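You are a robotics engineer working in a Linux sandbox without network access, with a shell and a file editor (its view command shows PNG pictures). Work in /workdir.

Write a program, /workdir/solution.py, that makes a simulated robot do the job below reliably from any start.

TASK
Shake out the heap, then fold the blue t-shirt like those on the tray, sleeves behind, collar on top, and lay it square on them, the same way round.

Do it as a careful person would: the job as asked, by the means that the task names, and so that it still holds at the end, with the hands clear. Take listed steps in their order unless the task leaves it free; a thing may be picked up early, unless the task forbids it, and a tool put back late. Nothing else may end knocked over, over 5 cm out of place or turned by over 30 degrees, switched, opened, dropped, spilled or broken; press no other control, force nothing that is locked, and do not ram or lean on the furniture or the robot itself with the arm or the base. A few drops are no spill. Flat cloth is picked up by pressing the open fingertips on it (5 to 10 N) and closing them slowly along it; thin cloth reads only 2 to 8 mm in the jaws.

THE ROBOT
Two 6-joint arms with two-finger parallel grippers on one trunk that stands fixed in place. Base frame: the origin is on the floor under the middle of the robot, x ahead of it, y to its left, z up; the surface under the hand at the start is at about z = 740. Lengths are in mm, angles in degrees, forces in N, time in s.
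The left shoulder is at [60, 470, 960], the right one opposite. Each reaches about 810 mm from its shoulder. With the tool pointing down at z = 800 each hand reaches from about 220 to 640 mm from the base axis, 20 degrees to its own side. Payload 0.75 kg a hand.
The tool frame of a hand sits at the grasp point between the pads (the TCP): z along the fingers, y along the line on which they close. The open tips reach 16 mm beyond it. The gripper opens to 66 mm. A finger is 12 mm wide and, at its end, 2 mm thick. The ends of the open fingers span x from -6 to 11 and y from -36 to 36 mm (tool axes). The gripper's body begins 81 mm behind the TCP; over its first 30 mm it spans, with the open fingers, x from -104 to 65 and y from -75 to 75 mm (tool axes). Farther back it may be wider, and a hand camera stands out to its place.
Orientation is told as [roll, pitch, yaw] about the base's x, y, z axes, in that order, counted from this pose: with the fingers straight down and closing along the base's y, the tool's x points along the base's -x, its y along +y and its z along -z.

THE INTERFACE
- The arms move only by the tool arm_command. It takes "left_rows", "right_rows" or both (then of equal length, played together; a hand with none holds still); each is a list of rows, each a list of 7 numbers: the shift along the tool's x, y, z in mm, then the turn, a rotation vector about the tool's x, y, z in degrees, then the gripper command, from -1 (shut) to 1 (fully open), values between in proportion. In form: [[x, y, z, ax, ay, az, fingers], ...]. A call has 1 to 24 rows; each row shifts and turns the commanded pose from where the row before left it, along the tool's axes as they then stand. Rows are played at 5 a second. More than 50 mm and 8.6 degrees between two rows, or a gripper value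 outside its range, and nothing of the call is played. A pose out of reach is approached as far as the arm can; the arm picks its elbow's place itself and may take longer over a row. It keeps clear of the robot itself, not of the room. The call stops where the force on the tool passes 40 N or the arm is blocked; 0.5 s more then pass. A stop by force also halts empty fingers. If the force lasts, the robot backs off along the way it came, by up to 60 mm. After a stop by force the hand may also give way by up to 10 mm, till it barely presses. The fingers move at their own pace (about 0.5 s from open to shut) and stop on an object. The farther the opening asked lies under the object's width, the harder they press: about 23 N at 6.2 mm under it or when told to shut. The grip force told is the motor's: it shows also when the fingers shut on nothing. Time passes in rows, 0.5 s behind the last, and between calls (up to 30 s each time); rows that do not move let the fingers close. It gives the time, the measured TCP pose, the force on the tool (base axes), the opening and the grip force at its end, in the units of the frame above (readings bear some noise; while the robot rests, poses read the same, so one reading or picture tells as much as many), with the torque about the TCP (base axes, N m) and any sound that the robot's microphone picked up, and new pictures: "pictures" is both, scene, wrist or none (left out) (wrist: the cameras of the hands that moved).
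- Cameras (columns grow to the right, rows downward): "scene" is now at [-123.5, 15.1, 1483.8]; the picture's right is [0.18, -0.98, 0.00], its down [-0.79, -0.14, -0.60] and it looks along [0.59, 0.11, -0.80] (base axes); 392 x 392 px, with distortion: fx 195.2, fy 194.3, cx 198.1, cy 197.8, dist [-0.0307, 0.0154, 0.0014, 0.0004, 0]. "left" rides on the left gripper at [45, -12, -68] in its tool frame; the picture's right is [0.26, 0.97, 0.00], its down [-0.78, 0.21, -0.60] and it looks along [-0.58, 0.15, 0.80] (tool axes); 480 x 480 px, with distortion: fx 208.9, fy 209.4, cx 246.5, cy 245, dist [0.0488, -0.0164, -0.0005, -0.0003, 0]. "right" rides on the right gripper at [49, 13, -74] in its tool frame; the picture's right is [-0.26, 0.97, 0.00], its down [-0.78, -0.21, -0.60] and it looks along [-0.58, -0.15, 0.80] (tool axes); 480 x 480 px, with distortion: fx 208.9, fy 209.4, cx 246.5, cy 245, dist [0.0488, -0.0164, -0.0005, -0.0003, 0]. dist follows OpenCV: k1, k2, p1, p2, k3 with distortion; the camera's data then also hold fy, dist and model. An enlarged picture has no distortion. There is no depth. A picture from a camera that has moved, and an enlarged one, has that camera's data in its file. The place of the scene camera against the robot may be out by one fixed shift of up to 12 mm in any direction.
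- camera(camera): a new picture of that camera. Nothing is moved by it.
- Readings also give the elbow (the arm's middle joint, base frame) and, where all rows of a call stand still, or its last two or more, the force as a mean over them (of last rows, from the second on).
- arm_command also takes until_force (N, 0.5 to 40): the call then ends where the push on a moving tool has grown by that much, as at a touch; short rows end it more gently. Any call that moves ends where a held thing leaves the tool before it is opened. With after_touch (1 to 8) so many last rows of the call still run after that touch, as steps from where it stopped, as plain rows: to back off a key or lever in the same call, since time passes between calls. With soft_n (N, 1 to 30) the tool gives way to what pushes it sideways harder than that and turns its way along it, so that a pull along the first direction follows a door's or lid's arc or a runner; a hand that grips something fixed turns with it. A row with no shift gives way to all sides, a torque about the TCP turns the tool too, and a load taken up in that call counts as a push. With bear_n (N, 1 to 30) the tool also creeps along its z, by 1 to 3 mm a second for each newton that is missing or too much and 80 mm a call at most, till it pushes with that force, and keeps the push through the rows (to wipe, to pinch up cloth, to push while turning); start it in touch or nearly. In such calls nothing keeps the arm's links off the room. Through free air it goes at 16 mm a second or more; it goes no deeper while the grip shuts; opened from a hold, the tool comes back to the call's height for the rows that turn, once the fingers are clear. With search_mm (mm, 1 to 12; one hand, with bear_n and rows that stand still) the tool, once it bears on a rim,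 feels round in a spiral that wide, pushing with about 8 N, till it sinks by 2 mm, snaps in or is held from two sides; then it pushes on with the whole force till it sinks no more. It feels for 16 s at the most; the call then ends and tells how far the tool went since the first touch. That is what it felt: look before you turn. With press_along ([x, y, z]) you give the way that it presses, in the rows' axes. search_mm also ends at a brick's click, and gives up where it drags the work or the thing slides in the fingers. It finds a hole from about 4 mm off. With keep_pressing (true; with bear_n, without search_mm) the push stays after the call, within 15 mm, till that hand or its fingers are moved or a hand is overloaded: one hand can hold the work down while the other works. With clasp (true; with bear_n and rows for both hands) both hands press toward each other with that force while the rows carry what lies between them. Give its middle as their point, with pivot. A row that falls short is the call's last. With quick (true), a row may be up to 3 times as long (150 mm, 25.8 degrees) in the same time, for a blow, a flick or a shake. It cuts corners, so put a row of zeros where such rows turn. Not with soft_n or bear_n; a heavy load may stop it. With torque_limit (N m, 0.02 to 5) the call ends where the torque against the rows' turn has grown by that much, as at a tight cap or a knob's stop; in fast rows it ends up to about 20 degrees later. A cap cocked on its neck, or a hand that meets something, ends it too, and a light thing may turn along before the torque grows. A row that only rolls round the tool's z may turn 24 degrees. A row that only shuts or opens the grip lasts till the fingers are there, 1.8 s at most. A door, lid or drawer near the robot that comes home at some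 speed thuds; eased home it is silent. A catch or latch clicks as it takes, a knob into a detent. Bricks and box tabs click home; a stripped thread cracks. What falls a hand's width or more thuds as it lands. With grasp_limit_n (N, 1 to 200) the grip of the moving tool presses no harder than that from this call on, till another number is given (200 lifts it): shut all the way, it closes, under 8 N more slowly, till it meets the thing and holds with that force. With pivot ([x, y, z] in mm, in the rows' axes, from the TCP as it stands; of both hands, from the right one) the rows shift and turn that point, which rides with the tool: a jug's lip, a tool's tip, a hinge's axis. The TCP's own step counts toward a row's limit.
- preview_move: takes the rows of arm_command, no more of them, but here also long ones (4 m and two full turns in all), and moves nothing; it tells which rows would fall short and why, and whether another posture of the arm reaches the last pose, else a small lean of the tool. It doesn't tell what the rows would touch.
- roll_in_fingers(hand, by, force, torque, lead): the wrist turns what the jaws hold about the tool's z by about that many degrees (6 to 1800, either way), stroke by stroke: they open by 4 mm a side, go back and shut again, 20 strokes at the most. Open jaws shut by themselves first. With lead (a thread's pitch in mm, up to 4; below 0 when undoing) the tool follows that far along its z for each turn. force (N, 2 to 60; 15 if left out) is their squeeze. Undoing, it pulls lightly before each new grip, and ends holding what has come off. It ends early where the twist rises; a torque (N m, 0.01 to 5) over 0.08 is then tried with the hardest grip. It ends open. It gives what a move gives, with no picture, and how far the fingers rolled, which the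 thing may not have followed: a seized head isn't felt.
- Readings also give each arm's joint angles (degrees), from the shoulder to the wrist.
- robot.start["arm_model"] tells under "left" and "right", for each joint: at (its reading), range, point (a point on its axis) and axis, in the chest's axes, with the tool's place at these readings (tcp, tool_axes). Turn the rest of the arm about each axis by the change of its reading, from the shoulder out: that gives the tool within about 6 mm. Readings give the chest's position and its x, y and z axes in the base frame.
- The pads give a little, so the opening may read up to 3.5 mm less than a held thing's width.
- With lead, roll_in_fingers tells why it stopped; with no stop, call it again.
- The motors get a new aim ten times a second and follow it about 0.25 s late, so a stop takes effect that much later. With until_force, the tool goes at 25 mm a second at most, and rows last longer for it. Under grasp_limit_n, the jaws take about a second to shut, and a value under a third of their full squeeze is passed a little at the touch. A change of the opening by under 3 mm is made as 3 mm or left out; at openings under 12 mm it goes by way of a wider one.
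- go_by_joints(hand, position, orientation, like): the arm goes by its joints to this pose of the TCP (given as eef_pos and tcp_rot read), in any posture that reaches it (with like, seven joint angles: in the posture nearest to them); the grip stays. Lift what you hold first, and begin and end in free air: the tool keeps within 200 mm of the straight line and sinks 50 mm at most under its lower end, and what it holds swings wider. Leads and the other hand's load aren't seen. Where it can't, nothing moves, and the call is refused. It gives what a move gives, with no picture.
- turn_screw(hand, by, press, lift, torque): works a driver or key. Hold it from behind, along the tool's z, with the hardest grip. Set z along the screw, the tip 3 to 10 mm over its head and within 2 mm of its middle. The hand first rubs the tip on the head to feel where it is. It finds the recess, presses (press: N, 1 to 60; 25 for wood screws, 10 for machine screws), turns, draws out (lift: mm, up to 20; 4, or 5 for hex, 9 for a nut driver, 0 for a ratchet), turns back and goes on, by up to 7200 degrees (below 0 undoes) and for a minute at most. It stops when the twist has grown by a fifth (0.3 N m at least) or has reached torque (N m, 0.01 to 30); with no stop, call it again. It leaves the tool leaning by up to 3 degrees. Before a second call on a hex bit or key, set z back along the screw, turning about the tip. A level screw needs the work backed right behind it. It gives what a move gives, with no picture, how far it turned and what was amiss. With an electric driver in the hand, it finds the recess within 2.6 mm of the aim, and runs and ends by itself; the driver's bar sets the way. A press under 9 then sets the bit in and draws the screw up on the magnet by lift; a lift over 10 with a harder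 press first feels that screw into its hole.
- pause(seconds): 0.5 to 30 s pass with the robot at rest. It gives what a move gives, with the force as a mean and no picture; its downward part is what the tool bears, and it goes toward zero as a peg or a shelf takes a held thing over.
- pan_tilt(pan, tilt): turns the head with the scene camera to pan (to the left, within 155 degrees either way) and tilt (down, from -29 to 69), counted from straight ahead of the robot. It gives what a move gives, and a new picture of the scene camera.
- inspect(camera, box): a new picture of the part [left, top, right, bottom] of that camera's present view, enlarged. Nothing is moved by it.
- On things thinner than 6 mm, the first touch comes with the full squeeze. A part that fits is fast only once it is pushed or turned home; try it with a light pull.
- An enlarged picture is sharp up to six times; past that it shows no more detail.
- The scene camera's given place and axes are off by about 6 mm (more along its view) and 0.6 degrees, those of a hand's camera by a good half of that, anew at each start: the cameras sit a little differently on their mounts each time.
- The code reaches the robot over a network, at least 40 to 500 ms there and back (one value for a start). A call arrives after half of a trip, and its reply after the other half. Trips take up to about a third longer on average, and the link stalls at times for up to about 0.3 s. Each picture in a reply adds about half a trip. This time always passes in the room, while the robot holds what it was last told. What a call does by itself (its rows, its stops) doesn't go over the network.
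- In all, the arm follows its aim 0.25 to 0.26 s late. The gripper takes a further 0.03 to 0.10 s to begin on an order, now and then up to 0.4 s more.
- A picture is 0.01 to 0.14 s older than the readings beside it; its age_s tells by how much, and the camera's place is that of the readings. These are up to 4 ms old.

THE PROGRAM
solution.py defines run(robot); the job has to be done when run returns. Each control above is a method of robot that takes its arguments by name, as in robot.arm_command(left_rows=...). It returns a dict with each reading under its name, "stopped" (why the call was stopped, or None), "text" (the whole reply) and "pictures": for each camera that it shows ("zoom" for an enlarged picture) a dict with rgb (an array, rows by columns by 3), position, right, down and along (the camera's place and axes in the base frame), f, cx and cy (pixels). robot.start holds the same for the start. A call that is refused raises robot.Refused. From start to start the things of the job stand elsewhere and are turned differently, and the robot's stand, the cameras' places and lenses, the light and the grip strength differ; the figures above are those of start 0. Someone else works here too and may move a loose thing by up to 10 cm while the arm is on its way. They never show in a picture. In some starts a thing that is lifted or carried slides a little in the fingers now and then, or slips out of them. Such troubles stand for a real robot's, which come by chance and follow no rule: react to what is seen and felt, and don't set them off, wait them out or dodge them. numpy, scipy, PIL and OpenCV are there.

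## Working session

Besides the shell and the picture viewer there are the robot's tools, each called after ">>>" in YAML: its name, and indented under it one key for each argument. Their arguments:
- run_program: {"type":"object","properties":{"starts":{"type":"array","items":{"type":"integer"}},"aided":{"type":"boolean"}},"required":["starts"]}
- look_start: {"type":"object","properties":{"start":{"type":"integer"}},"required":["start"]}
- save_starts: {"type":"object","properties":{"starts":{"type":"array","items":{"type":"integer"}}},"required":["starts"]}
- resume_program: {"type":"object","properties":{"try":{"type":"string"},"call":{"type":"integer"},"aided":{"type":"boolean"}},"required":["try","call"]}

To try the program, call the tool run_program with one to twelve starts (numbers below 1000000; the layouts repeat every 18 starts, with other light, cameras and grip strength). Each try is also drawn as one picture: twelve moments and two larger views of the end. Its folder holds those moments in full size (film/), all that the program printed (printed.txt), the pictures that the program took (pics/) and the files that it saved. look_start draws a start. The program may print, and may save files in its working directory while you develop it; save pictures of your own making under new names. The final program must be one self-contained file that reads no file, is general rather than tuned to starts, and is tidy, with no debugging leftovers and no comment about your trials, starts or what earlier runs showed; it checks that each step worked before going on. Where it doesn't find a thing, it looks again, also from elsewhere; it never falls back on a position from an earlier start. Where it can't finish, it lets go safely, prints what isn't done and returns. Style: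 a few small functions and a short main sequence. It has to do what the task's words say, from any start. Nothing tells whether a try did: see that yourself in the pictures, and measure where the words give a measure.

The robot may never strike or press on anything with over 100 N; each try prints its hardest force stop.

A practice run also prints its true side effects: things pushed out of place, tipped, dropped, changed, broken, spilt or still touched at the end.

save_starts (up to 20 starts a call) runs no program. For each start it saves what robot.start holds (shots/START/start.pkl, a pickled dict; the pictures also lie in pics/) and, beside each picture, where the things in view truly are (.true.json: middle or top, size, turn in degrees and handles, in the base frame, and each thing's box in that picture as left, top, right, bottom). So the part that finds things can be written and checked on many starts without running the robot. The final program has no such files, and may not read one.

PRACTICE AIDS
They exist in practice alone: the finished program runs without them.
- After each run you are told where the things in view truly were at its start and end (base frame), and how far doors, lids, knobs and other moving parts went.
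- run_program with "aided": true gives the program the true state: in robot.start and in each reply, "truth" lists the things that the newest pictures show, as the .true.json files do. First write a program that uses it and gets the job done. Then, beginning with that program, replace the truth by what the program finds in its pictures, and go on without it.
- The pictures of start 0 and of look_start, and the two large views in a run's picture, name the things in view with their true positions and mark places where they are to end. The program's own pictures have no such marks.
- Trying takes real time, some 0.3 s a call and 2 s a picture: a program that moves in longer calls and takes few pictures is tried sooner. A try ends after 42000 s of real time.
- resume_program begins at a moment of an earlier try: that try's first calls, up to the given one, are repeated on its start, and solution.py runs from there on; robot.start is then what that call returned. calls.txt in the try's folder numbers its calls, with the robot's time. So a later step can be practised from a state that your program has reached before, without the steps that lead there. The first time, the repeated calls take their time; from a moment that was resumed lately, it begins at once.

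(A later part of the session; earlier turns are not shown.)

View /workdir/tmp/a.png

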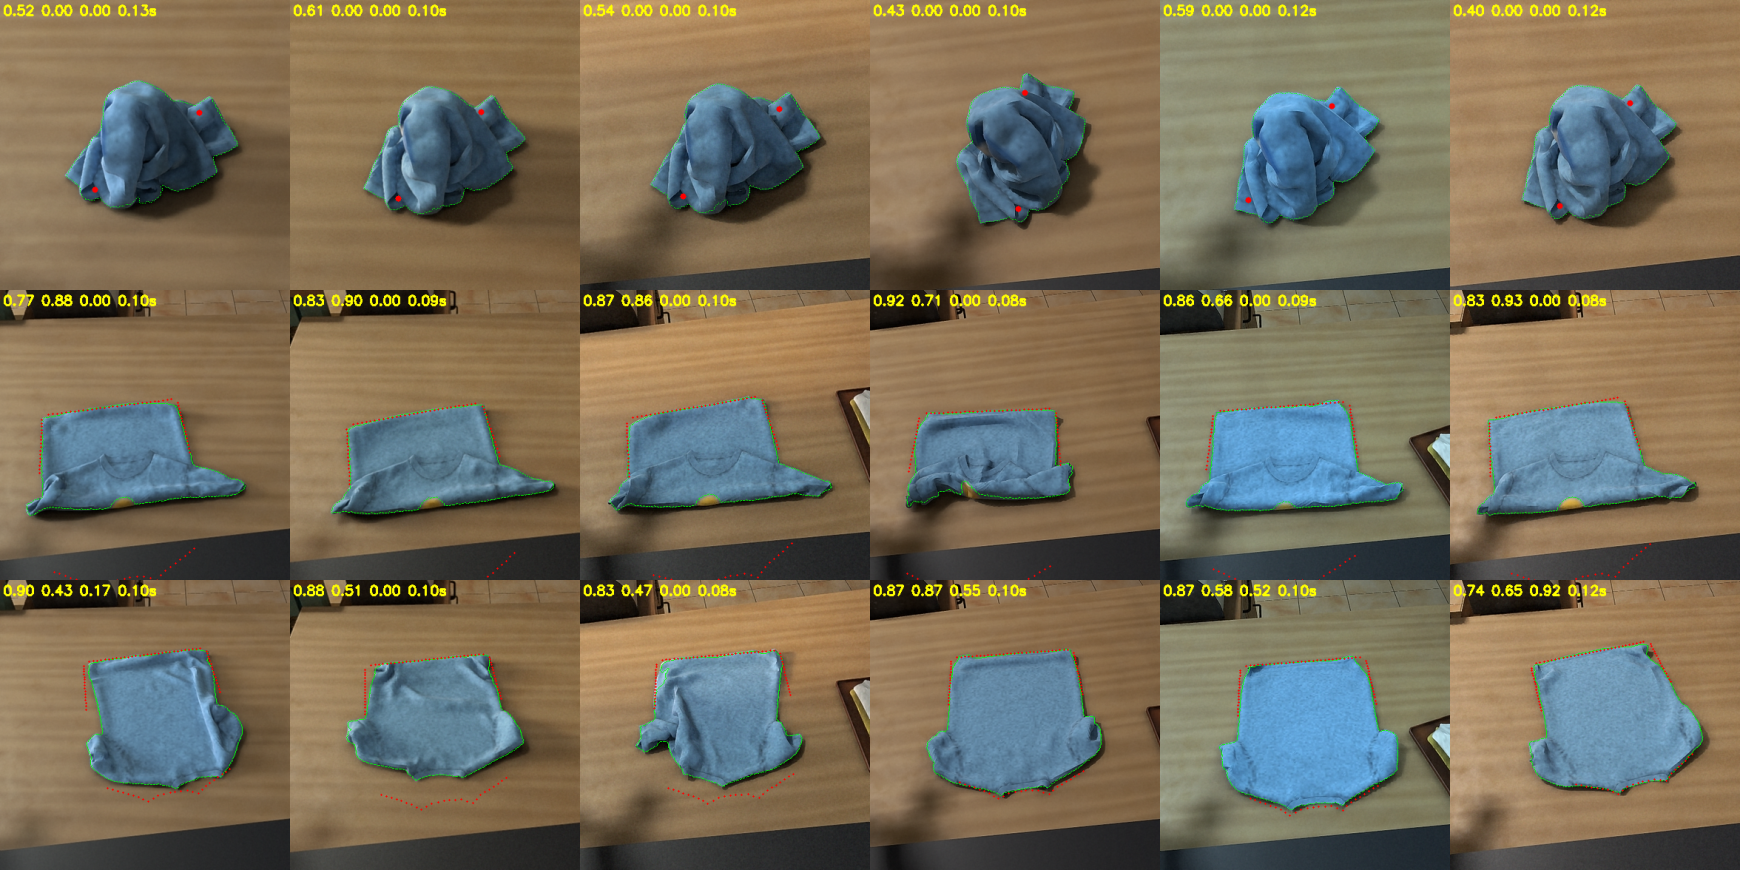

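```bash
cd /workdir && ls dev runs && cat dev/base.py
```

```text
dev:
ana_cal.py
base.py
c1.py
dbg.py
e1.py
e2.py
e3.py
e4.py
go.sh
grid.py
heapv.py
lib.py
sheet.py
t_hem.py
tops.py
vis.py

runs:
003_start4
004_start4
005_start0
005_start4
005_start5
005_start7
006_start1
006_start14
006_start2
006_start8
007_start0
007_start1
007_start11
007_start14
007_start16
007_start2
007_start3
007_start4
007_start5
007_start6
007_start8
007_start9
"""Shake out the blue t-shirt, fold it like those on the tray and lay it on them."""
import itertools

import cv2
import numpy as np
from scipy import ndimage, optimize
from scipy.spatial.transform import Rotation

HANDS = ("left", "right")
SIDE = {"left": 1, "right": -1}
TABLE = 740.0
FINGERTIP = 16.0                    # from the TCP to the ends of the fingers
WRIST = 216.0                       # from the wrist joint to the ends of the fingers
UPPER_ARM, FOREARM = 306.0, 300.0
DECK_X, DECK_Z = 182.0, 860.0       # front edge and top of the plate that the arms stand on
FINGERS_DOWN = np.diag([-1.0, 1.0, -1.0])
# Balls that enclose a gripper: x, y, z from the fingertips in tool axes, and radius.
GRIPPER = np.array([[0, 48, -112, 32], [0, -48, -112, 32], [0, 0, -115, 40], [-100, 0, -130, 40],
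                    [47, 0, -87, 22], [0, 0, -170, 40], [0, 0, -220, 45], [0, 0, -45, 35]], float)
MAP_CORNER, MAP_CELL, MAP_SHAPE = np.array([150.0, -760.0]), 2.0, (420, 680)


class Setback(Exception):
    """A step did not work out."""


def vec(*values):
    return np.array(values, float)


def unit(v):
    return v / (np.linalg.norm(v, axis=-1, keepdims=True) + 1e-9)


def heading(v):
    return np.degrees(np.arctan2(v[1], v[0]))


def toward(angle):
    return vec(np.cos(np.radians(angle)), np.sin(np.radians(angle)))


def wrap(angle, period=360):
    return (angle + period / 2) % period - period / 2


def above(xy, height):
    return vec(xy[0], xy[1], TABLE + height)


# ---------------------------------------------------------------- arm geometry

def shoulder(hand):
    return vec(60, 470 * SIDE[hand], 960)


def bearing(hand, point):
    return heading(point[:2] - shoulder(hand)[:2])


def tool(yaw, lean=0.0):
    """Fingers down and closing across yaw, their tips swung toward yaw by lean."""
    return Rotation.from_euler("ZY", [yaw, -lean], degrees=True).as_matrix() @ FINGERS_DOWN


def strain(hand, tip, fingers):
    """How far beyond its comfortable range the arm would be (below 0: within it), and the wrist's bend."""
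    wrist = tip - WRIST * fingers - shoulder(hand)
    span = np.linalg.norm(wrist, axis=-1)
    rise = np.arcsin(wrist[..., 2] / span)
    spread = np.arccos(np.minimum(span / (UPPER_ARM + FOREARM), 1))
    out = np.sum(unit(wrist[..., :2]) * fingers[..., :2], -1)
    bend = np.degrees(np.arccos(np.clip(out * np.cos(rise - spread) + fingers[..., 2] * np.sin(rise - spread), -1, 1)))
    return np.max([span - 582, 13 - np.degrees(rise + spread), bend - 116], 0), bend


def eased(hand, tip, axes):
    """The tool's axes, with the fingers swung away from the shoulder as far as it takes to reach tip."""
    hinge = vec(*toward(bearing(hand, tip) - 90), 0)
    options = Rotation.from_rotvec(np.outer(np.arange(0, 90, 0.5), hinge), degrees=True).as_matrix() @ axes
    return options[np.argmin(np.maximum(strain(hand, tip, options[:, :, 2])[0], 0))]


def balls(tip, axes):
    return tip + GRIPPER[:, :3] @ axes.T


def stances(hand, tip, closing):
    """Ways (cost, yaw, lean) to set both fingertips down at tip, best closing along that heading."""
    out, straight = [], bearing(hand, tip)
    for swing, lean in itertools.product(range(-110, 111, 10), range(-20, 66, 5)):
        axes = tool(straight + swing, lean)
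        excess, bend = strain(hand, tip, axes[:, 2])
        if excess > 0 or (swing and bend < 25):
            continue
        centres = balls(tip, axes)
        off_deck = np.hypot(np.maximum(centres[:, 0] - DECK_X, 0), np.maximum(centres[:, 2] - DECK_Z - 60, 0))
        if np.all(off_deck > GRIPPER[:, 3] + 4):
            askew = 0 if closing is None else wrap(straight + swing + 90 - closing, 180)
            out.append((askew ** 2 + 0.3 * (lean - 5) ** 2 + 0.05 * swing ** 2, straight + swing, lean))
    return sorted(out)


def choose_stances(spots):
    """A (yaw, lean) for each hand at its (tip, closing), such that the grippers keep apart."""
    options = {hand: stances(hand, *spot) for hand, spot in spots.items()}
    if not all(options.values()):
        raise Setback("the cloth lies out of reach")
    if len(options) == 1:
        return {hand: ways[0][1:] for hand, ways in options.items()}
    a, b = (np.array([balls(spots[hand][0], tool(*way[1:])) for way in options[hand]]) for hand in HANDS)
    gaps = np.linalg.norm(a[:, None, :, None] - b[None, :, None], axis=-1) - GRIPPER[:, 3, None] - GRIPPER[:, 3]
    cost = np.add.outer(*([way[0] for way in options[hand]] for hand in HANDS))
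    cost[gaps.min((2, 3)) < 22] = np.inf
    if np.isinf(cost.min()):
        raise Setback("the hands would be in each other's way")
    return {hand: options[hand][i][1:] for hand, i in zip(HANDS, np.unravel_index(cost.argmin(), cost.shape))}


# ---------------------------------------------------------------- the robot

class Rig:
    """Moves the fingertips to places as the scene camera sees them."""

    def __init__(self, robot):
        self.robot, self.reply = robot, robot.start
        self.bias = {hand: np.zeros(3) for hand in HANDS}
        self.aim = {hand: self.measured(hand) for hand in HANDS}
        self.jaws = {hand: 66.0 if self.opening(hand) > 30 else 0.0 for hand in HANDS}
        self.yaw = {hand: self.reply[hand + "_tcp_rot"][2] for hand in HANDS}
        self.camera_shift = np.zeros(3)
        self.head = self.wood = None

    def measured(self, hand):
        axes = Rotation.from_euler("xyz", self.reply[hand + "_tcp_rot"], degrees=True).as_matrix() @ FINGERS_DOWN
        return self.reply[hand + "_eef_pos"] + FINGERTIP * axes[:, 2] + self.bias[hand], axes

    def opening(self, hand):
        return self.reply[hand + "_opening"]

    def tip(self, hand):
        return self.aim[hand][0]

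    def play(self, paths, **options):
        """Send one row for each (tip, axes, jaws) in the hands' paths."""
        for first in range(0, len(next(iter(paths.values()))), 24):
            rows = {}
            for hand, path in paths.items():
                rows[hand + "_rows"] = []
                for tip, axes, jaws in path[first:first + 24]:
                    last_tip, last = self.aim[hand]
                    shift = last.T @ (tip - last_tip - FINGERTIP * (axes[:, 2] - last[:, 2]))
                    turn = Rotation.from_matrix(last.T @ axes).as_rotvec(degrees=True)
                    rows[hand + "_rows"].append([*shift.tolist(), *turn.tolist(), float(jaws) / 33 - 1])
                    self.aim[hand], self.jaws[hand] = (tip, axes), jaws
            self.reply = self.robot.arm_command(**rows, **options)
            failed = self.reply["stopped"] or ("out of reach" in self.reply["text"] and "out of reach")
            if failed or "bear_n" in options:
                self.aim.update({hand: self.measured(hand) for hand in paths})
            if failed:
                raise Setback(f"a move was cut short ({failed})")

    def line(self, hand, start, goal, rows):
        turn = Rotation.from_matrix(start[1].T @ eased(hand, *goal[:2])).as_rotvec()
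        path = []
        for share in np.arange(1, rows + 1) / rows:
            tip = start[0] + share * (goal[0] - start[0])
            axes = eased(hand, tip, start[1] @ Rotation.from_rotvec(share * turn).as_matrix())
            path.append((tip, axes, goal[2] if len(goal) > 2 else start[2]))
        return path

    def move(self, *waypoints, speed=220, rest=0, **options):
        """Go through waypoints, each a dict of hand: (tip, axes) or (tip, axes, jaws), at speed mm/s."""
        paths = {hand: [(*self.aim[hand], self.jaws[hand])] for hand in waypoints[0]}
        most = 3 if options.get("quick") else 1
        for waypoint in waypoints:
            way = max(np.linalg.norm(goal[0] - paths[hand][-1][0]) for hand, goal in waypoint.items())
            for rows in range(max(1, int(np.ceil(way * 5 / speed))), 80):
                legs = {hand: self.line(hand, paths[hand][-1], goal, rows) for hand, goal in waypoint.items()}
                if all(row_size(a, b) < most for hand, leg in legs.items() for a, b in zip(paths[hand][-1:] + leg, leg)):
                    break
            for hand, leg in legs.items():
                paths[hand] += leg
        self.play({hand: path[1:] + path[-1:] * rest for hand, path in paths.items()}, **options)

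    def set_jaws(self, hands, widths, **options):
        self.play({hand: [(*self.aim[hand], width) for width in widths] for hand in hands}, **options)

    def zoom(self, centre, radius):
        """An enlarged scene picture of what lies within radius of centre."""
        half = self.head["f"] * radius / ((centre - self.head["position"]) @ self.head["along"])
        middle = np.clip(project(self.head, centre + self.camera_shift), half, len(self.head["rgb"]) - 1 - half)
        box = [int(round(v)) for v in (*(middle - half), *(middle + half))]
        picture = dict(self.robot.inspect(camera="scene", box=box)["pictures"]["zoom"])
        picture["position"] = picture["position"] - self.camera_shift
        return picture


def row_size(a, b):
    """The step from pose a to pose b, as a share of what one row may hold."""
    shift = np.linalg.norm(b[0] - a[0] - FINGERTIP * (b[1][:, 2] - a[1][:, 2]))
    turn = np.degrees(np.arccos(np.clip((np.trace(a[1].T @ b[1]) - 1) / 2, -1, 1)))
    return max(shift / 49.5, turn / 8.5)


# ---------------------------------------------------------------- pictures

def project(picture, points):
    rays = points - picture["position"]
    flat = np.stack([rays @ picture["right"], rays @ picture["down"]], -1) / (rays @ picture["along"])[..., None]
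    return vec(picture["cx"], picture["cy"]) + picture["f"] * flat


def unproject(picture, pixels, level, axis=2):
    """Where the pixels' rays meet the plane on which that coordinate equals level."""
    flat = (pixels - vec(picture["cx"], picture["cy"])) / picture["f"]
    rays = picture["along"] + flat[..., :1] * picture["right"] + flat[..., 1:] * picture["down"]
    return picture["position"] + rays * (level - picture["position"][axis]) / rays[..., axis, None]


def tones(picture, wood):
    """Log red, green and blue of each pixel against the table's, which takes out the light's colour."""
    return np.moveaxis(np.log((cv2.GaussianBlur(picture["rgb"].astype(np.float32), (0, 0), 0.8) + 4) / (wood + 4)), 2, 0)


def blue_cloth(picture, wood):
    red, _, blue = tones(picture, wood)
    sure = ndimage.binary_opening((blue - red > 0.8) & (blue > -0.9), iterations=1)
    return ndimage.binary_dilation(sure, iterations=2) & (blue - red > 0.58)


def largest(mask):
    labels, count = ndimage.label(mask)
    if not count:
        return mask
    return ndimage.binary_fill_holes(labels == 1 + np.argmax(np.bincount(labels.ravel())[1:]))


def from_above(picture, mask, height):
    """A mask of the picture, laid out on the table's map at that height."""
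    cells = np.moveaxis(np.indices(MAP_SHAPE), 0, -1) * MAP_CELL + MAP_CORNER
    pixels = project(picture, np.dstack([cells, np.full(MAP_SHAPE, TABLE + height)])).astype(np.float32)
    return cv2.remap(mask.astype(np.float32), pixels[..., 0], pixels[..., 1], cv2.INTER_LINEAR) > 0.5


class Frame:
    """Flat coordinates: s along a heading from an origin, t to the left of it."""

    def __init__(self, x, y, angle):
        self.origin, self.angle = vec(x, y), angle
        self.axes = np.array([toward(angle), toward(angle + 90)])

    def at(self, s, t):
        return self.origin + vec(s, t) @ self.axes

    def place(self, points):
        return self.origin + points @ self.axes

    def local(self, points):
        return (points - self.origin) @ self.axes.T


class Patch:
    """A region of the table's map."""

    def __init__(self, mask):
        self.cells = np.argwhere(mask) * MAP_CELL + MAP_CORNER
        self.area = len(self.cells) * MAP_CELL ** 2
        self.centre = self.cells.mean(0)
        rim = max(cv2.findContours(mask.astype(np.uint8), cv2.RETR_EXTERNAL, cv2.CHAIN_APPROX_NONE)[0], key=len)
        self.rim = rim[:, 0, ::-1] * MAP_CELL + MAP_CORNER
        inner, outer = (cv2.distanceTransform(m.astype(np.uint8), cv2.DIST_L2, 5) for m in (mask, ~mask))
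        self.depths = (inner - outer) * MAP_CELL

    def depth(self, points):
        """How far inside the region the points lie; below 0 outside."""
        return ndimage.map_coordinates(self.depths, ((np.atleast_2d(points) - MAP_CORNER) / MAP_CELL).T, order=1, mode="nearest")

    def inside(self, point, radius):
        """The middle of what lies within radius of a point of the rim."""
        return self.cells[np.linalg.norm(self.cells - point, axis=1) < radius].mean(0)

    def corners(self):
        """The rim's outward corners, as (point, sharpness in degrees)."""
        before, after = unit(np.roll(self.rim, 9, 0) - self.rim), unit(np.roll(self.rim, -9, 0) - self.rim)
        sharp = np.degrees(np.arccos(np.clip(-np.sum(before * after, 1), -1, 1)))
        sharp[self.depth(self.rim + 8 * unit(before + after)) < 0] = 0
        sharp = ndimage.gaussian_filter1d(sharp, 1, mode="wrap")
        peaks = (sharp == ndimage.maximum_filter1d(sharp, 21, mode="wrap")) & (sharp > 25)
        return list(zip(self.rim[peaks], sharp[peaks]))


def edge_points(*corners):
    """Points every 10 mm along a line through corners (s, t), and their mirror images."""
    legs = [np.linspace(a, b, int(np.linalg.norm(np.subtract(a, b)) / 10) + 1) for a, b in zip(corners, corners[1:])]
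    return np.vstack(legs + [leg * (1, -1) for leg in legs])


LENGTH, HALF_WIDTH = 445.0, 165.0
HEM = edge_points((0, 5), (0, HALF_WIDTH - 15))
SIDES = edge_points((15, HALF_WIDTH), (170, HALF_WIDTH))
SHOULDERS = edge_points((LENGTH - 50, 130), (LENGTH - 18, 70), (LENGTH - 3, 52), (LENGTH - 14, 30), (LENGTH - 16, 5))


def match(patch, frame, points, slack=10):
    return float(np.mean(np.exp(-(patch.depth(frame.place(points)) / slack) ** 2)))


def find_hem(patch):
    """The frame at the middle of the hem, s toward the collar, that best explains the outline."""
    hull = cv2.approxPolyDP(cv2.convexHull(patch.rim.astype(np.float32)), 12, True)[:, 0].astype(float)
    core = edge_points((30, 130), (160, 130), (160, 0), (30, 0), (30, 130))

    def score(pose, slack):
        frame = Frame(*pose)
        edges = match(patch, frame, HEM, slack) + match(patch, frame, SIDES, slack)
        return edges + 0.5 * match(patch, frame, SHOULDERS, 2 * slack) + np.mean(np.minimum(patch.depth(frame.place(core)), 0)) / 10

    def refine(pose, slack):
        start = np.vstack([pose, pose + np.diag([slack, slack, slack / 4])])
        return optimize.minimize(lambda p: -score(p, slack), pose, method="Nelder-Mead",
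                                 options={"initial_simplex": start, "xatol": 0.5, "fatol": 0.005}).x

    poses = []
    for a, b in zip(hull, np.roll(hull, 1, 0)):
        angle = heading(b - a) + 90
        angle += 180 * (toward(angle) @ (patch.centre - a) < 0)
        poses.append(refine(refine(vec(*(a + b) / 2, angle), 30), 12))
    return Frame(*max(poses, key=lambda pose: score(pose, 12)))


# ---------------------------------------------------------------- basic steps

def park(rig, hands=HANDS):
    rig.move({hand: (vec(330, 480 * SIDE[hand], 1000), tool(0), 66) for hand in hands}, speed=400, quick=True)


def calibrate(rig):
    """Aim the head, learn the table's colour, and see where the camera puts each hand's fingertips."""
    rig.head = rig.robot.pan_tilt(pan=-8, tilt=50)["pictures"]["scene"]
    spots = np.array([above(xy, 0) for xy in itertools.product(range(300, 700, 20), range(-250, 350, 20))])
    columns, rows = np.round(project(rig.head, spots)).astype(int).T
    rig.wood = np.median(rig.head["rgb"][rows, columns], 0)
    rig.move({hand: (vec(470, 135 * SIDE[hand], 925), tool(12 * SIDE[hand]), 0) for hand in HANDS}, rest=2)
    offsets = {}
    for hand in HANDS:
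        tip, axes = rig.measured(hand)
        picture = rig.zoom(tip, 90)
        dark = largest(tones(picture, rig.wood).max(0) < -0.55)
        seen = unproject(picture, np.argwhere(dark)[:, ::-1], tip[2]) - tip
        seen = seen[np.linalg.norm(seen, axis=1) < 45]
        along = seen[:, :2] @ unit(tip[:2] - picture["position"][:2])
        offsets[hand] = seen[along < along.min() + 2].mean(0)
    rig.camera_shift = np.mean(list(offsets.values()), 0)
    for hand in HANDS:
        rig.bias[hand] = offsets[hand] - rig.camera_shift
        rig.aim[hand] = (rig.tip(hand) + rig.bias[hand], rig.aim[hand][1])


def look(rig, height=4):
    picture = rig.zoom(vec(480, 20, TABLE), 370)
    return Patch(largest(from_above(picture, blue_cloth(picture, rig.wood), height)))


def pinch(rig, spots, jaws=46, level=0):
    """Press the open fingertips on the cloth at each hand's (place, closing heading) and shut them."""
    chosen = choose_stances({hand: (above(xy, level), closing) for hand, (xy, closing) in spots.items()})
    rig.yaw.update({hand: way[0] for hand, way in chosen.items()})

    def poses(height):
        return {hand: (above(spots[hand][0], level + height), tool(*way), jaws) for hand, way in chosen.items()}

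    rig.move(poses(130), speed=400, quick=True)
    rig.move(poses(40), poses(8), speed=160)
    rig.set_jaws(spots, [jaws] * 3, bear_n=6)
    rig.set_jaws(spots, [jaws * 0.65, 14, 0], bear_n=6)


def let_go(rig, hands=HANDS, jaws=30):
    rig.set_jaws(hands, [jaws])
    rig.move({hand: (rig.tip(hand) - 45 * rig.aim[hand][1][:, 2], rig.aim[hand][1]) for hand in hands},
             {hand: (rig.tip(hand) - 70 * rig.aim[hand][1][:, 2] + vec(0, 0, 60), rig.aim[hand][1]) for hand in hands})
    park(rig, hands)


class Hold:
    """Cloth held in both hands."""

    def __init__(self, rig, y=20):
        line = (rig.tip("left") - rig.tip("right"))[:2]
        self.rig, self.y = rig, y
        self.gap, self.angle = np.linalg.norm(line), heading(line)
        self.middle = (rig.tip("left") + rig.tip("right"))[:2] / 2

    def poses(self, middle, height, angle=90):
        return {hand: (above(middle + SIDE[hand] * self.gap / 2 * toward(angle), height),
                       tool(self.rig.yaw[hand] + angle - self.angle, self.lean)) for hand in HANDS}
    lean = 0

    def at(self, x, height):
        return self.poses(vec(x, self.y), height)

    def shake(self, x, height):
        self.rig.move(*[self.at(x + dx, height + dz) for dx, dz in [(35, -45), (-35, 25)] * 3 + [(0, 0)]], speed=700, quick=True, rest=2)

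    def lay(self, x, way, drop, drag=30):
        """Lower the cloth, which hangs by drop, while drawing it along x in that way (+1, -1) up to x."""
        start = x - way * (drop + drag)
        self.rig.move(self.at(start, drop + 25), self.at(start + way * 15, drop - 10), self.at(x - way * drag, 25), self.at(x, 10), speed=180)
```

```bash
cd /workdir && cat dev/dbg.py dev/e4.py dev/go.sh dev/grid.py dev/tops.py dev/sheet.py
```

```text
import pickle, time
def log(*a):
    with open("log.txt", "a") as f: print(*a, file=f)
class Spy:
    def __init__(s, robot): s.r = robot; s.start = robot.start; s.Refused = robot.Refused; s.truth = {}; s.n = 0; s.z = 0; s.t = 0; s.keep(robot.start)
    def keep(s, r):
        for t in r.get("truth") or []: s.truth[t["name"]] = t
    def __getattr__(s, name):
        def call(**kw):
            r = getattr(s.r, name)(**kw); s.n += 1; s.keep(r); s.t = r.get("time_s", s.t)
            if name == "inspect":
                t = s.truth.get("blue t-shirt")
                log(f"#{s.n} t={s.t} zoom{s.z}", *(["own", np.round(t["own_corners"]).astype(int).tolist(), "neck", t["neck"], "open", t["lies_open"], "top", t["top_z"]] if t else [])); s.z += 1
            if name == "arm_command":
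                if r["stopped"] or "out of reach" in r["text"]: log(f"#{s.n} !!", r["stopped"], [l for l in r["text"].split("\n") if "out of reach" in l])
                log(f"  .{s.n} t={s.t}", "bear" if "bear_n" in kw else "", *[f"{h[0]} {r[h+'_eef_pos']} {r[h+'_tcp_rot']} F{r[h+'_wrist_force']} o={r[h+'_opening']}" for h in HANDS if h + "_rows" in kw])
            return r
        return call
def save(rig): log("STATE", repr(dict(shift=rig.camera_shift.tolist(), bias={h: rig.bias[h].tolist() for h in HANDS}, wood=rig.wood.tolist())))
def restore(robot, st):
    rig = Rig(robot); rig.head = robot.camera(camera="scene")["pictures"]["scene"]
    rig.camera_shift = vec(*st["shift"]); rig.wood = vec(*st["wood"]); rig.bias = {h: vec(*st["bias"][h]) for h in HANDS}
    rig.aim = {h: (vec(330, 480 * SIDE[h], 1000), tool(0)) for h in HANDS}
    return rig
def open_heap(rig):
    patch = look(rig)
    pairs = itertools.combinations(patch.corners(), 2)
    best = max(pairs, key=lambda p: np.linalg.norm(p[0][0] - p[1][0]) + 0.5 * (p[0][1] + p[1][1]))
    pts = []
    for p, _ in best:
        far = unit(p - patch.centre) @ unit(p - rig.head["position"][:2])
        pts.append(patch.inside(p, 38 + 30 * max(0, far)))
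    pts.sort(key=lambda p: -p[1]); log("heap", np.round(pts).tolist())
    pinch(rig, {h: (p, bearing(h, p) + 90) for h, p in zip(HANDS, pts)}, jaws=66)
    hold = Hold(rig); rig.yaw = {"left": -70 - 90 + hold.angle, "right": 70 - 90 + hold.angle}
    first = {h: (rig.tip(h) + vec(0, 0, 120), rig.aim[h][1]) for h in HANDS}
    hold.gap = 300
    rig.move(first, hold.at(520, 420))
    while hold.gap < 620:
        hold.gap += 45
        rig.move(hold.at(520, 420))
        got = np.linalg.norm(rig.measured("left")[0] - rig.measured("right")[0]); log("stretch", hold.gap, round(got))
        if hold.gap - got > 22: break
    hold.gap = got - 20
    hold.shake(520, 420); rig.zoom(vec(520, 20, 1000), 350)
    hold.lay(320, -1, 300); let_go(rig)
def report(patch, f): log("hem", np.round(f.origin), round(f.angle), [round(match(patch, f, P), 2) for P in (HEM, SIDES, SHOULDERS)], patch.area)
def by_hem(rig):
    patch = look(rig); f = find_hem(patch); report(patch, f)
    pts = []
    for s in (1, -1):
        c = patch.rim[np.argmin(np.linalg.norm(patch.rim - f.at(-15, s * (HALF_WIDTH + 15)), axis=1))]
        pts.append(c + vec(18, -s * 20) @ f.axes)
    pts.sort(key=lambda p: -p[1])
    pinch(rig, {h: (p, f.angle + 90 - 25 * SIDE[h]) for h, p in zip(HANDS, pts)})
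    hold = Hold(rig); log("gap", hold.gap); hold.gap = min(hold.gap, 285)
    rig.move(hold.at(500, 200), hold.at(560, 520)); hold.shake(560, 520); rig.zoom(vec(560, 20, 1020), 350)
    hold.lay(290, -1, 420, drag=25); let_go(rig)
def ends_of(patch, f, t, inset=18):
    L = f.local(patch.cells); s = L[np.abs(L[:, 1] - t) < 5, 0]
    return f.at(s.min() + inset, t), f.at(s.max() - inset, t)
FOLD = 92
def first_side(rig):
    patch = look(rig); f = find_hem(patch); report(patch, f)
    hem, sh = ends_of(patch, f, FOLD)
    pinch(rig, {"left": (sh, f.angle + 90), "right": (hem, f.angle + 90)}, jaws=40)
    hold = Hold(rig, 45); log("gap", hold.gap)
    rig.move({h: (rig.tip(h) + vec(0, -30, 120), rig.aim[h][1]) for h in HANDS}, hold.poses(vec(470, 40), 300, 30), hold.at(520, 420)); rig.zoom(vec(520, 20, 1000), 350)
    hold.lay(285, -1, 340); let_go(rig)
def near_edge(patch, y0=-130, y1=210):
    ys = np.arange(y0, y1, 10); xs = [patch.cells[np.abs(patch.cells[:, 1] - y) < 3, 0].min() for y in ys]
    vx, vy, x, y = cv2.fitLine(np.float32(np.c_[xs, ys]), cv2.DIST_HUBER, 0, .01, .01)[:, 0]
    return Frame(x, y, heading(vec(vx, vy) * np.sign(vy)))
def second_side(rig):
    patch = look(rig); f = near_edge(patch); W = 192
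    hem, sh = ends_of(patch, f, -W)
    pinch(rig, {"left": (sh, f.angle + 90), "right": (hem, f.angle + 90)}, jaws=40)
    hold = Hold(rig); log("gap", hold.gap); d = f.axes[1]
    P = lambda a, z: hold.poses(hold.middle + a * d, z, hold.angle)
    rig.move(P(30, 70), P(90, 140), P(170, 172), speed=150, rest=2); rig.zoom(vec(400, 20, 800), 300)
    rig.move(P(150, 150), P(15, 25), P(0, 14), speed=130); let_go(rig)
def half(rig):
    patch = look(rig, 10); f = near_edge(patch); L = f.local(patch.cells)
    s = L[:, 0].max() - 232; t = L[np.abs(L[:, 0] - s) < 30, 1]; log("strip", np.ptp(L[:, 0]), np.ptp(t))
    pinch(rig, {"left": (f.at(s, t.max() - 20), f.angle + 60), "right": (f.at(s, t.min() + 20), f.angle + 60)}, jaws=56)
    hold = Hold(rig); log("gap", hold.gap, hold.angle, rig.yaw); hold.angle %= 360; hold.lean = 30
    rig.move({h: (rig.tip(h) + vec(0, 0, 100), rig.aim[h][1]) for h in HANDS}, hold.poses(vec(380, 20), 260, 150), hold.at(480, 280)); rig.zoom(vec(480, 20, 900), 250)
    hold.lay(380, -1, 225); let_go(rig)
def carry(rig):
    rig.zoom(vec(480, 20, 750), 200); patch = look(rig, 15)
    (cx, cy), (a, b), ang = cv2.minAreaRect(patch.rim.astype(np.float32)); f = Frame(cx, cy, wrap(ang, 90)); L = f.local(patch.cells); log("pack", np.ptp(L, axis=0), f.angle)
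    pinch(rig, {"right": (f.at(L[:, 0].min() + 22, 0), f.angle)}, jaws=66)
    t = rig.robot.truth["folded white t-shirt"]; g = Frame(*t["centre"][:2], t["yaw"] + 90)
    R = tool(rig.yaw["right"] + g.angle - f.angle); p = rig.tip("right")[:2]
    rig.move({"right": (above(p + 60 * f.axes[0], 130), tool(rig.yaw["right"]))}, {"right": (above(p + 130 * f.axes[0], 300), tool(rig.yaw["right"]))}, speed=150); rig.zoom(above(p + 130 * f.axes[0], 200), 220)
    rig.move({"right": (above(g.at(112, 0), 300), R)}, speed=150, rest=2); rig.zoom(above(g.at(60, 0), 150), 220)
    rig.move({"right": (above(g.at(105, 0), 47 + 205), R)}, {"right": (above(g.at(-85, 0), 47 + 25), R)}, {"right": (above(g.at(-100, 0), 47 + 12), R)}, speed=120)
    let_go(rig, ["right"]); rig.move({"right": (vec(330, -50, 1050), tool(50))}); rig.zoom(above(g.origin, 50), 200)
def run(robot):
    t0 = time.time(); rig = Rig(Spy(robot))
    try:
        calibrate(rig); save(rig); park(rig)
        for step in (open_heap, by_hem, first_side, second_side, half, carry):
            log("STEP", step.__name__, "after call", rig.robot.n); step(rig)
    except Setback as e: log("SETBACK", e)
    log("real", time.time() - t0)
#!/bin/bash
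cd /workdir; cat dev/base.py dev/dbg.py "$@" > solution.py; python3 -c "import solution"; date
import sys,cv2,numpy as np,glob,os
# grid.py run size starts idx  -> rows = starts, cols = zoom pictures by index
run,size=sys.argv[1],int(sys.argv[2]); starts=sys.argv[3].split(','); idx=[int(i) for i in sys.argv[4].split(',')]
per=int(sys.argv[5]) if len(sys.argv)>5 else 1
rows=[]
for s in starts:
    fs=sorted(glob.glob(f'runs/{run}_start{s}/pics/*zoom.png')); row=[]
    for i in idx:
        im=cv2.resize(cv2.imread(fs[i]),(size,size),interpolation=cv2.INTER_AREA) if -len(fs)<=i<len(fs) else np.zeros((size,size,3),np.uint8)
        cv2.putText(im,f'{s}:{i}',(4,16),0,0.5,(0,255,255),1); row.append(im)
    rows.append(np.hstack(row))
while len(rows)%per: rows.append(rows[0]*0)
cv2.imwrite('tmp/a.png',np.vstack([np.hstack(rows[i:i+per]) for i in range(0,len(rows),per)]))
import sys,json,glob,re; sys.path.insert(0,'/workdir/dev')
from vis import *
def load(f):
    p={k:(np.array(v) if isinstance(v,list) else v) for k,v in json.load(open(f[:-4]+'.json')).items()}
    p['rgb']=cv2.imread(f)[:,:,::-1].copy(); return p
def zoom(run,s,i): return load(sorted(glob.glob(f'/workdir/runs/{run}_start{s}/pics/*zoom.png'))[i])
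def gridded(p,x0=200,x1=760,y0=-320,y1=320,s=0.8,z=744):
    im=top(p,z,x0,x1,y0,y1,s)[:,:,::-1].copy(); o=im.copy()
    for x in range(x0//50*50,x1,50): cv2.line(o,(0,int((x1-x)/s)),(5000,int((x1-x)/s)),(0,255,0),1); cv2.putText(o,str(x),(2,int((x1-x)/s)),0,0.45,(0,0,0),1)
    for y in range(y0//50*50,y1,50): cv2.line(o,(int((y1-y)/s),0),(int((y1-y)/s),5000),(0,255,0),1); cv2.putText(o,str(y),(int((y1-y)/s),12),0,0.45,(0,0,0),1)
    return cv2.addWeighted(im,0.6,o,0.4,0)
if __name__=='__main__':
    cv2.imwrite('/workdir/tmp/a.png',np.hstack([gridded(zoom(*a.split(':')[:2],int(a.split(':')[2]))) for a in sys.argv[1:]]))
import sys,cv2,numpy as np,glob,os
def sheet(files,out='tmp/a.png',cols=4,size=480):
    ims=[]
    for f in files:
        im=cv2.imread(f); s=size/max(im.shape[:2]); im=cv2.resize(im,None,fx=s,fy=s,interpolation=cv2.INTER_CUBIC if s>1 else cv2.INTER_AREA)
        c=np.zeros((size,size,3),np.uint8); c[:im.shape[0],:im.shape[1]]=im[:size,:size]
        cv2.putText(c,os.path.basename(f)[:-4],(4,16),0,0.5,(0,255,255),1); ims.append(c)
    cols=min(cols,len(ims))
    while len(ims)%cols: ims.append(ims[0]*0)
    cv2.imwrite(out,np.vstack([np.hstack(ims[i:i+cols]) for i in range(0,len(ims),cols)]))
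if __name__=='__main__':
    sheet(sys.argv[3:],cols=int(sys.argv[1]),size=int(sys.argv[2]))
```

```bash
cd /workdir && cat dev/heapv.py dev/t_hem.py; sed -n 1,60p dev/e3.py; ls runs/007_start0 runs/007_start0/pics; cat shots/0/pics/*scene.true.json
```

```text
import sys,pickle; sys.path.insert(0,'dev')
from tops import *
ims=[]
for s in (0,4,5,8,11,14):
    t=json.load(open(f'shots/{s}/pics/000_scene.true.json'))['things'][0]; c=t['centre']; col=[]
    for p in (zoom('007',s,2), load(sorted(glob.glob(f'runs/007_start{s}/pics/*left.png'))[1])):
        im=top(p,745,c[0]-180,c[0]+180,c[1]-180,c[1]+180,1.2)[:,:,::-1].copy()
        for i,q in enumerate(t['own_corners']+[t['neck']]): cv2.circle(im,(int((c[1]+180-q[1])/1.2),int((c[0]+180-q[0])/1.2)),3,[(0,255,0),(0,255,0),(0,0,255),(0,0,255),(255,0,255)][i],-1)
        col.append(im)
    ims.append(np.vstack(col))
cv2.imwrite('tmp/a.png',np.hstack(ims))
import sys,time; sys.path.insert(0,'dev'); sys.path.insert(0,'.')
from tops import zoom
from solution import *
ims=[]
for s in (0,1,4,8,14,9):
  col=[]
  for i in (2,3,4):
    p=zoom('007',s,i); wood=np.median(zoom('007',s,2)['rgb'].reshape(-1,3),0)
    t=time.time(); patch=Patch(largest(from_above(p,blue_cloth(p,wood),4))); f=find_hem(patch); t=time.time()-t
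    im=p['rgb'][:,:,::-1].copy()
    def dots(P,c,r=1):
        for q in project(p,np.c_[P,np.full(len(P),744)]): cv2.circle(im,tuple(np.round(q).astype(int)),r,c,-1)
    dots(patch.rim,(0,255,0),0)
    if i==2:
        best = max(itertools.combinations(patch.corners(), 2), key=lambda p: np.linalg.norm(p[0][0] - p[1][0]) + 0.5 * (p[0][1] + p[1][1]))
        dots(np.array([patch.inside(q,38+30*max(0,unit(q - patch.centre) @ unit(q - p["position"][:2]))) for q,_ in best]),(0,0,255),4)
    else: dots(f.place(np.vstack([HEM,SIDES,SHOULDERS])),(0,0,255))
    cv2.putText(im,' '.join('%.2f'%match(patch,f,P) for P in (HEM,SIDES,SHOULDERS))+' %.2fs'%t,(4,20),0,0.6,(0,255,255),2); col.append(cv2.resize(im,(290,290),interpolation=cv2.INTER_AREA))
  ims.append(np.vstack(col))
cv2.imwrite('tmp/a.png',np.hstack(ims))
t=time.time()
print(choose_stances({'left':(vec(300,20,740),150),'right':(vec(450,20,740),150)}),time.time()-t)
print(choose_stances({'left':(vec(665,112,740),90),'right':(vec(290,112,740),90)}))
print(choose_stances({'left':(vec(265,60,740),25),'right':(vec(400,-100,740),140)}))
import pickle
def frame(rig):
    t = rig.shirt(); a, b = V(*t["own_corners"][0][:2]), V(*t["own_corners"][1][:2])
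    o = (a + b) / 2; u = unit(V(*t["neck"][:2]) - o); v = V(u[1], -u[0])
    return o, u, v, V(*t["neck"][:2])
def look(rig, tag):
    pic = rig.snap(tag, (490, 0, 745), 330)
    return outline(pic)[:, :2] - rig.off
def calibrate(rig):
    offs = []
    ps = {h: V(480, 230 * SIDE[h], 900) for h in HANDS}
    rig.move(**{h: (p, tool(20 * SIDE[h]), -1) for h, p in ps.items()}, hold=2)
    for h in HANDS:
        p, R = rig.read(h); t = p + R @ V(2.5, 0, 16); pic = rig.snap("", t, 90); uv = project(pic, t)
        d = unit(uv - project(pic, t + 30 * UP)); g = cv2.GaussianBlur(pic["rgb"].max(2), (0, 0), 1)
        ys, xs = np.nonzero(g < 0.45 * np.percentile(g, 75)); P = np.stack([xs, ys], 1) - uv
        P = P[np.linalg.norm(P, axis=1) < 70]; a = P @ d
        offs.append((ground(pic, uv + P[a > a.max() - 2.5].mean(0), t[2]) - t)[:2])
    log("offs", offs); rig.off = np.mean(offs, 0)
def both(f): return {h: f(h, SIDE[h]) for h in HANDS}
def ends(rig, i, j, d):
    t = rig.shirt(); c = V(*t["centre"][:2])
    a, b = sorted([V(*t["own_corners"][k][:2]) for k in (i, j)], key=lambda p: -p[1])
    return {"left": a + unit(c - a) * d, "right": b + unit(c - b) * d}
def release(rig, hands=HANDS):
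    rig.move(**{h: (None, None, 0.3) for h in hands})
def run(robot):
    t0 = time.time(); log("begin", t0 % 10000)
    rig = Rig(robot)
    k = int(rig.shirt()["centre"][0] + rig.shirt()["centre"][1]) % 3; log("variant", k)
    rig.cam = robot.pan_tilt(pan=-6, tilt=50)["pictures"]["scene"]
    calibrate(rig)
    c = V(*rig.shirt()["centre"])
    rig.move(right=(V(400, -450, 980), tool(20), 1), left=(V(400, 450, 980), tool(-20), 1))
    rig.snap("heap", c, 200)
    p = V(c[0], c[1], 1000); az = azim("left", p); p[:2] -= 100 * V(np.cos(np.radians(az)), np.sin(np.radians(az)))
    rig.move(left=(p, tool(az, -10)), pictures="wrist")
    g = ends(rig, 2, 3, 10)
    pinch(rig, both(lambda h, s: tip(h, g[h], yaw=azim(h, g[h]) - 10 * s, least=25)))
    rig.move(**both(lambda h, s: [(V(480, 130 * s, 1000), tool(-50 * s, 45)), (V(560, 215 * s, 1100),), (V(640, 215 * s, 1000),), (V(330, 215 * s, 775), tool(-60 * s, 30))]))
    release(rig); park(rig); look(rig, "laid1")
    g = ends(rig, 0, 1, 20)
    pinch(rig, both(lambda h, s: tip(h, g[h], yaw=-25 * s, least=25)), opening=0.4)
    rig.move(**both(lambda h, s: [(V(500, 135 * s, 950), tool(-20 * s, 45)), (V(400, 137 * s, 1250), tool(-40 * s, 65)), (V(290, 137 * s, 1170), tool(-40 * s, 60)), (V(680, 137 * s, 775), tool(-25 * s, 50))]))
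    release(rig); park(rig); P = look(rig, "laid2")
    o, u, v, n = frame(rig); w = (130, 160, 185)[k]; g = {}
    for h in HANDS:
        Q = P[np.abs((P - n) @ v - w * SIDE[h]) < 6]; g[h] = Q[np.argmax(Q @ u)] - 16 * u
    log("shoulders", g)
    pinch(rig, both(lambda h, s: tip(h, g[h], yaw=-100 * s, least=10)), opening=0.4)
    w += 12
    rig.move(**both(lambda h, s: [(V(450, w * s, 1000), tool(-60 * s, 45)), (V(580, w * s, 1190), tool(-40 * s, 72))])); rig.show("up"); rig.snap("up", (580, 0, 1000))
    rig.move(**both(lambda h, s: [(V(700, w * s, 1110), tool(-35 * s, 75)), (V(500, w * s, 940), tool(-60 * s, 40)), (V(320, (w - 8) * s, 770), tool(-90 * s, 15))]))
    release(rig); park(rig); P = look(rig, "laid3")
    for side in ("left", "right"):
        other = "right" if side == "left" else "left"; s = SIDE[side]
        if side == "left": o, u, v, n = frame(rig)
        at = lambda a, t: o + a * u + t * s * v
        pts = {side: (30, 135), other: (330, 185)}
        rig.move(**{h: tip(h, at(*pts[h]), 180) for h in HANDS})
runs/007_start0:
calls.txt
film
film.png
log.txt
pics
printed.txt
solution.py

runs/007_start0/pics:
000_left.json
000_left.png
000_right.json
000_right.png
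000_scene.json
000_scene.png
001_scene.json
001_scene.png
003_zoom.json
003_zoom.png
004_zoom.json
004_zoom.png
007_zoom.json
007_zoom.png
008_left.json
008_left.png
019_zoom.json
019_zoom.png
031_zoom.json
031_zoom.png
037_zoom.json
037_zoom.png
042_zoom.json
042_zoom.png
053_zoom.json
053_zoom.png
063_zoom.json
063_zoom.png
072_zoom.json
072_zoom.png
{"time_s": 0.0, "things": [{"name": "blue t-shirt", "centre": [459.0, 52.0, 774.0], "corners": [[392.0, 142.0, 747.0], [457.0, -74.0, 752.0], [523.0, -41.0, 776.0], [436.0, 170.0, 744.0]], "top_z": 857.0, "own_corners": [[384.0, 78.0, 741.0], [453.0, 58.0, 741.0], [461.0, -58.0, 741.0], [442.0, 143.0, 741.0]], "lies_open": 0.2, "neck": [529.0, -6.0, 748.0], "box": [187, 170, 238, 205]}]}
```

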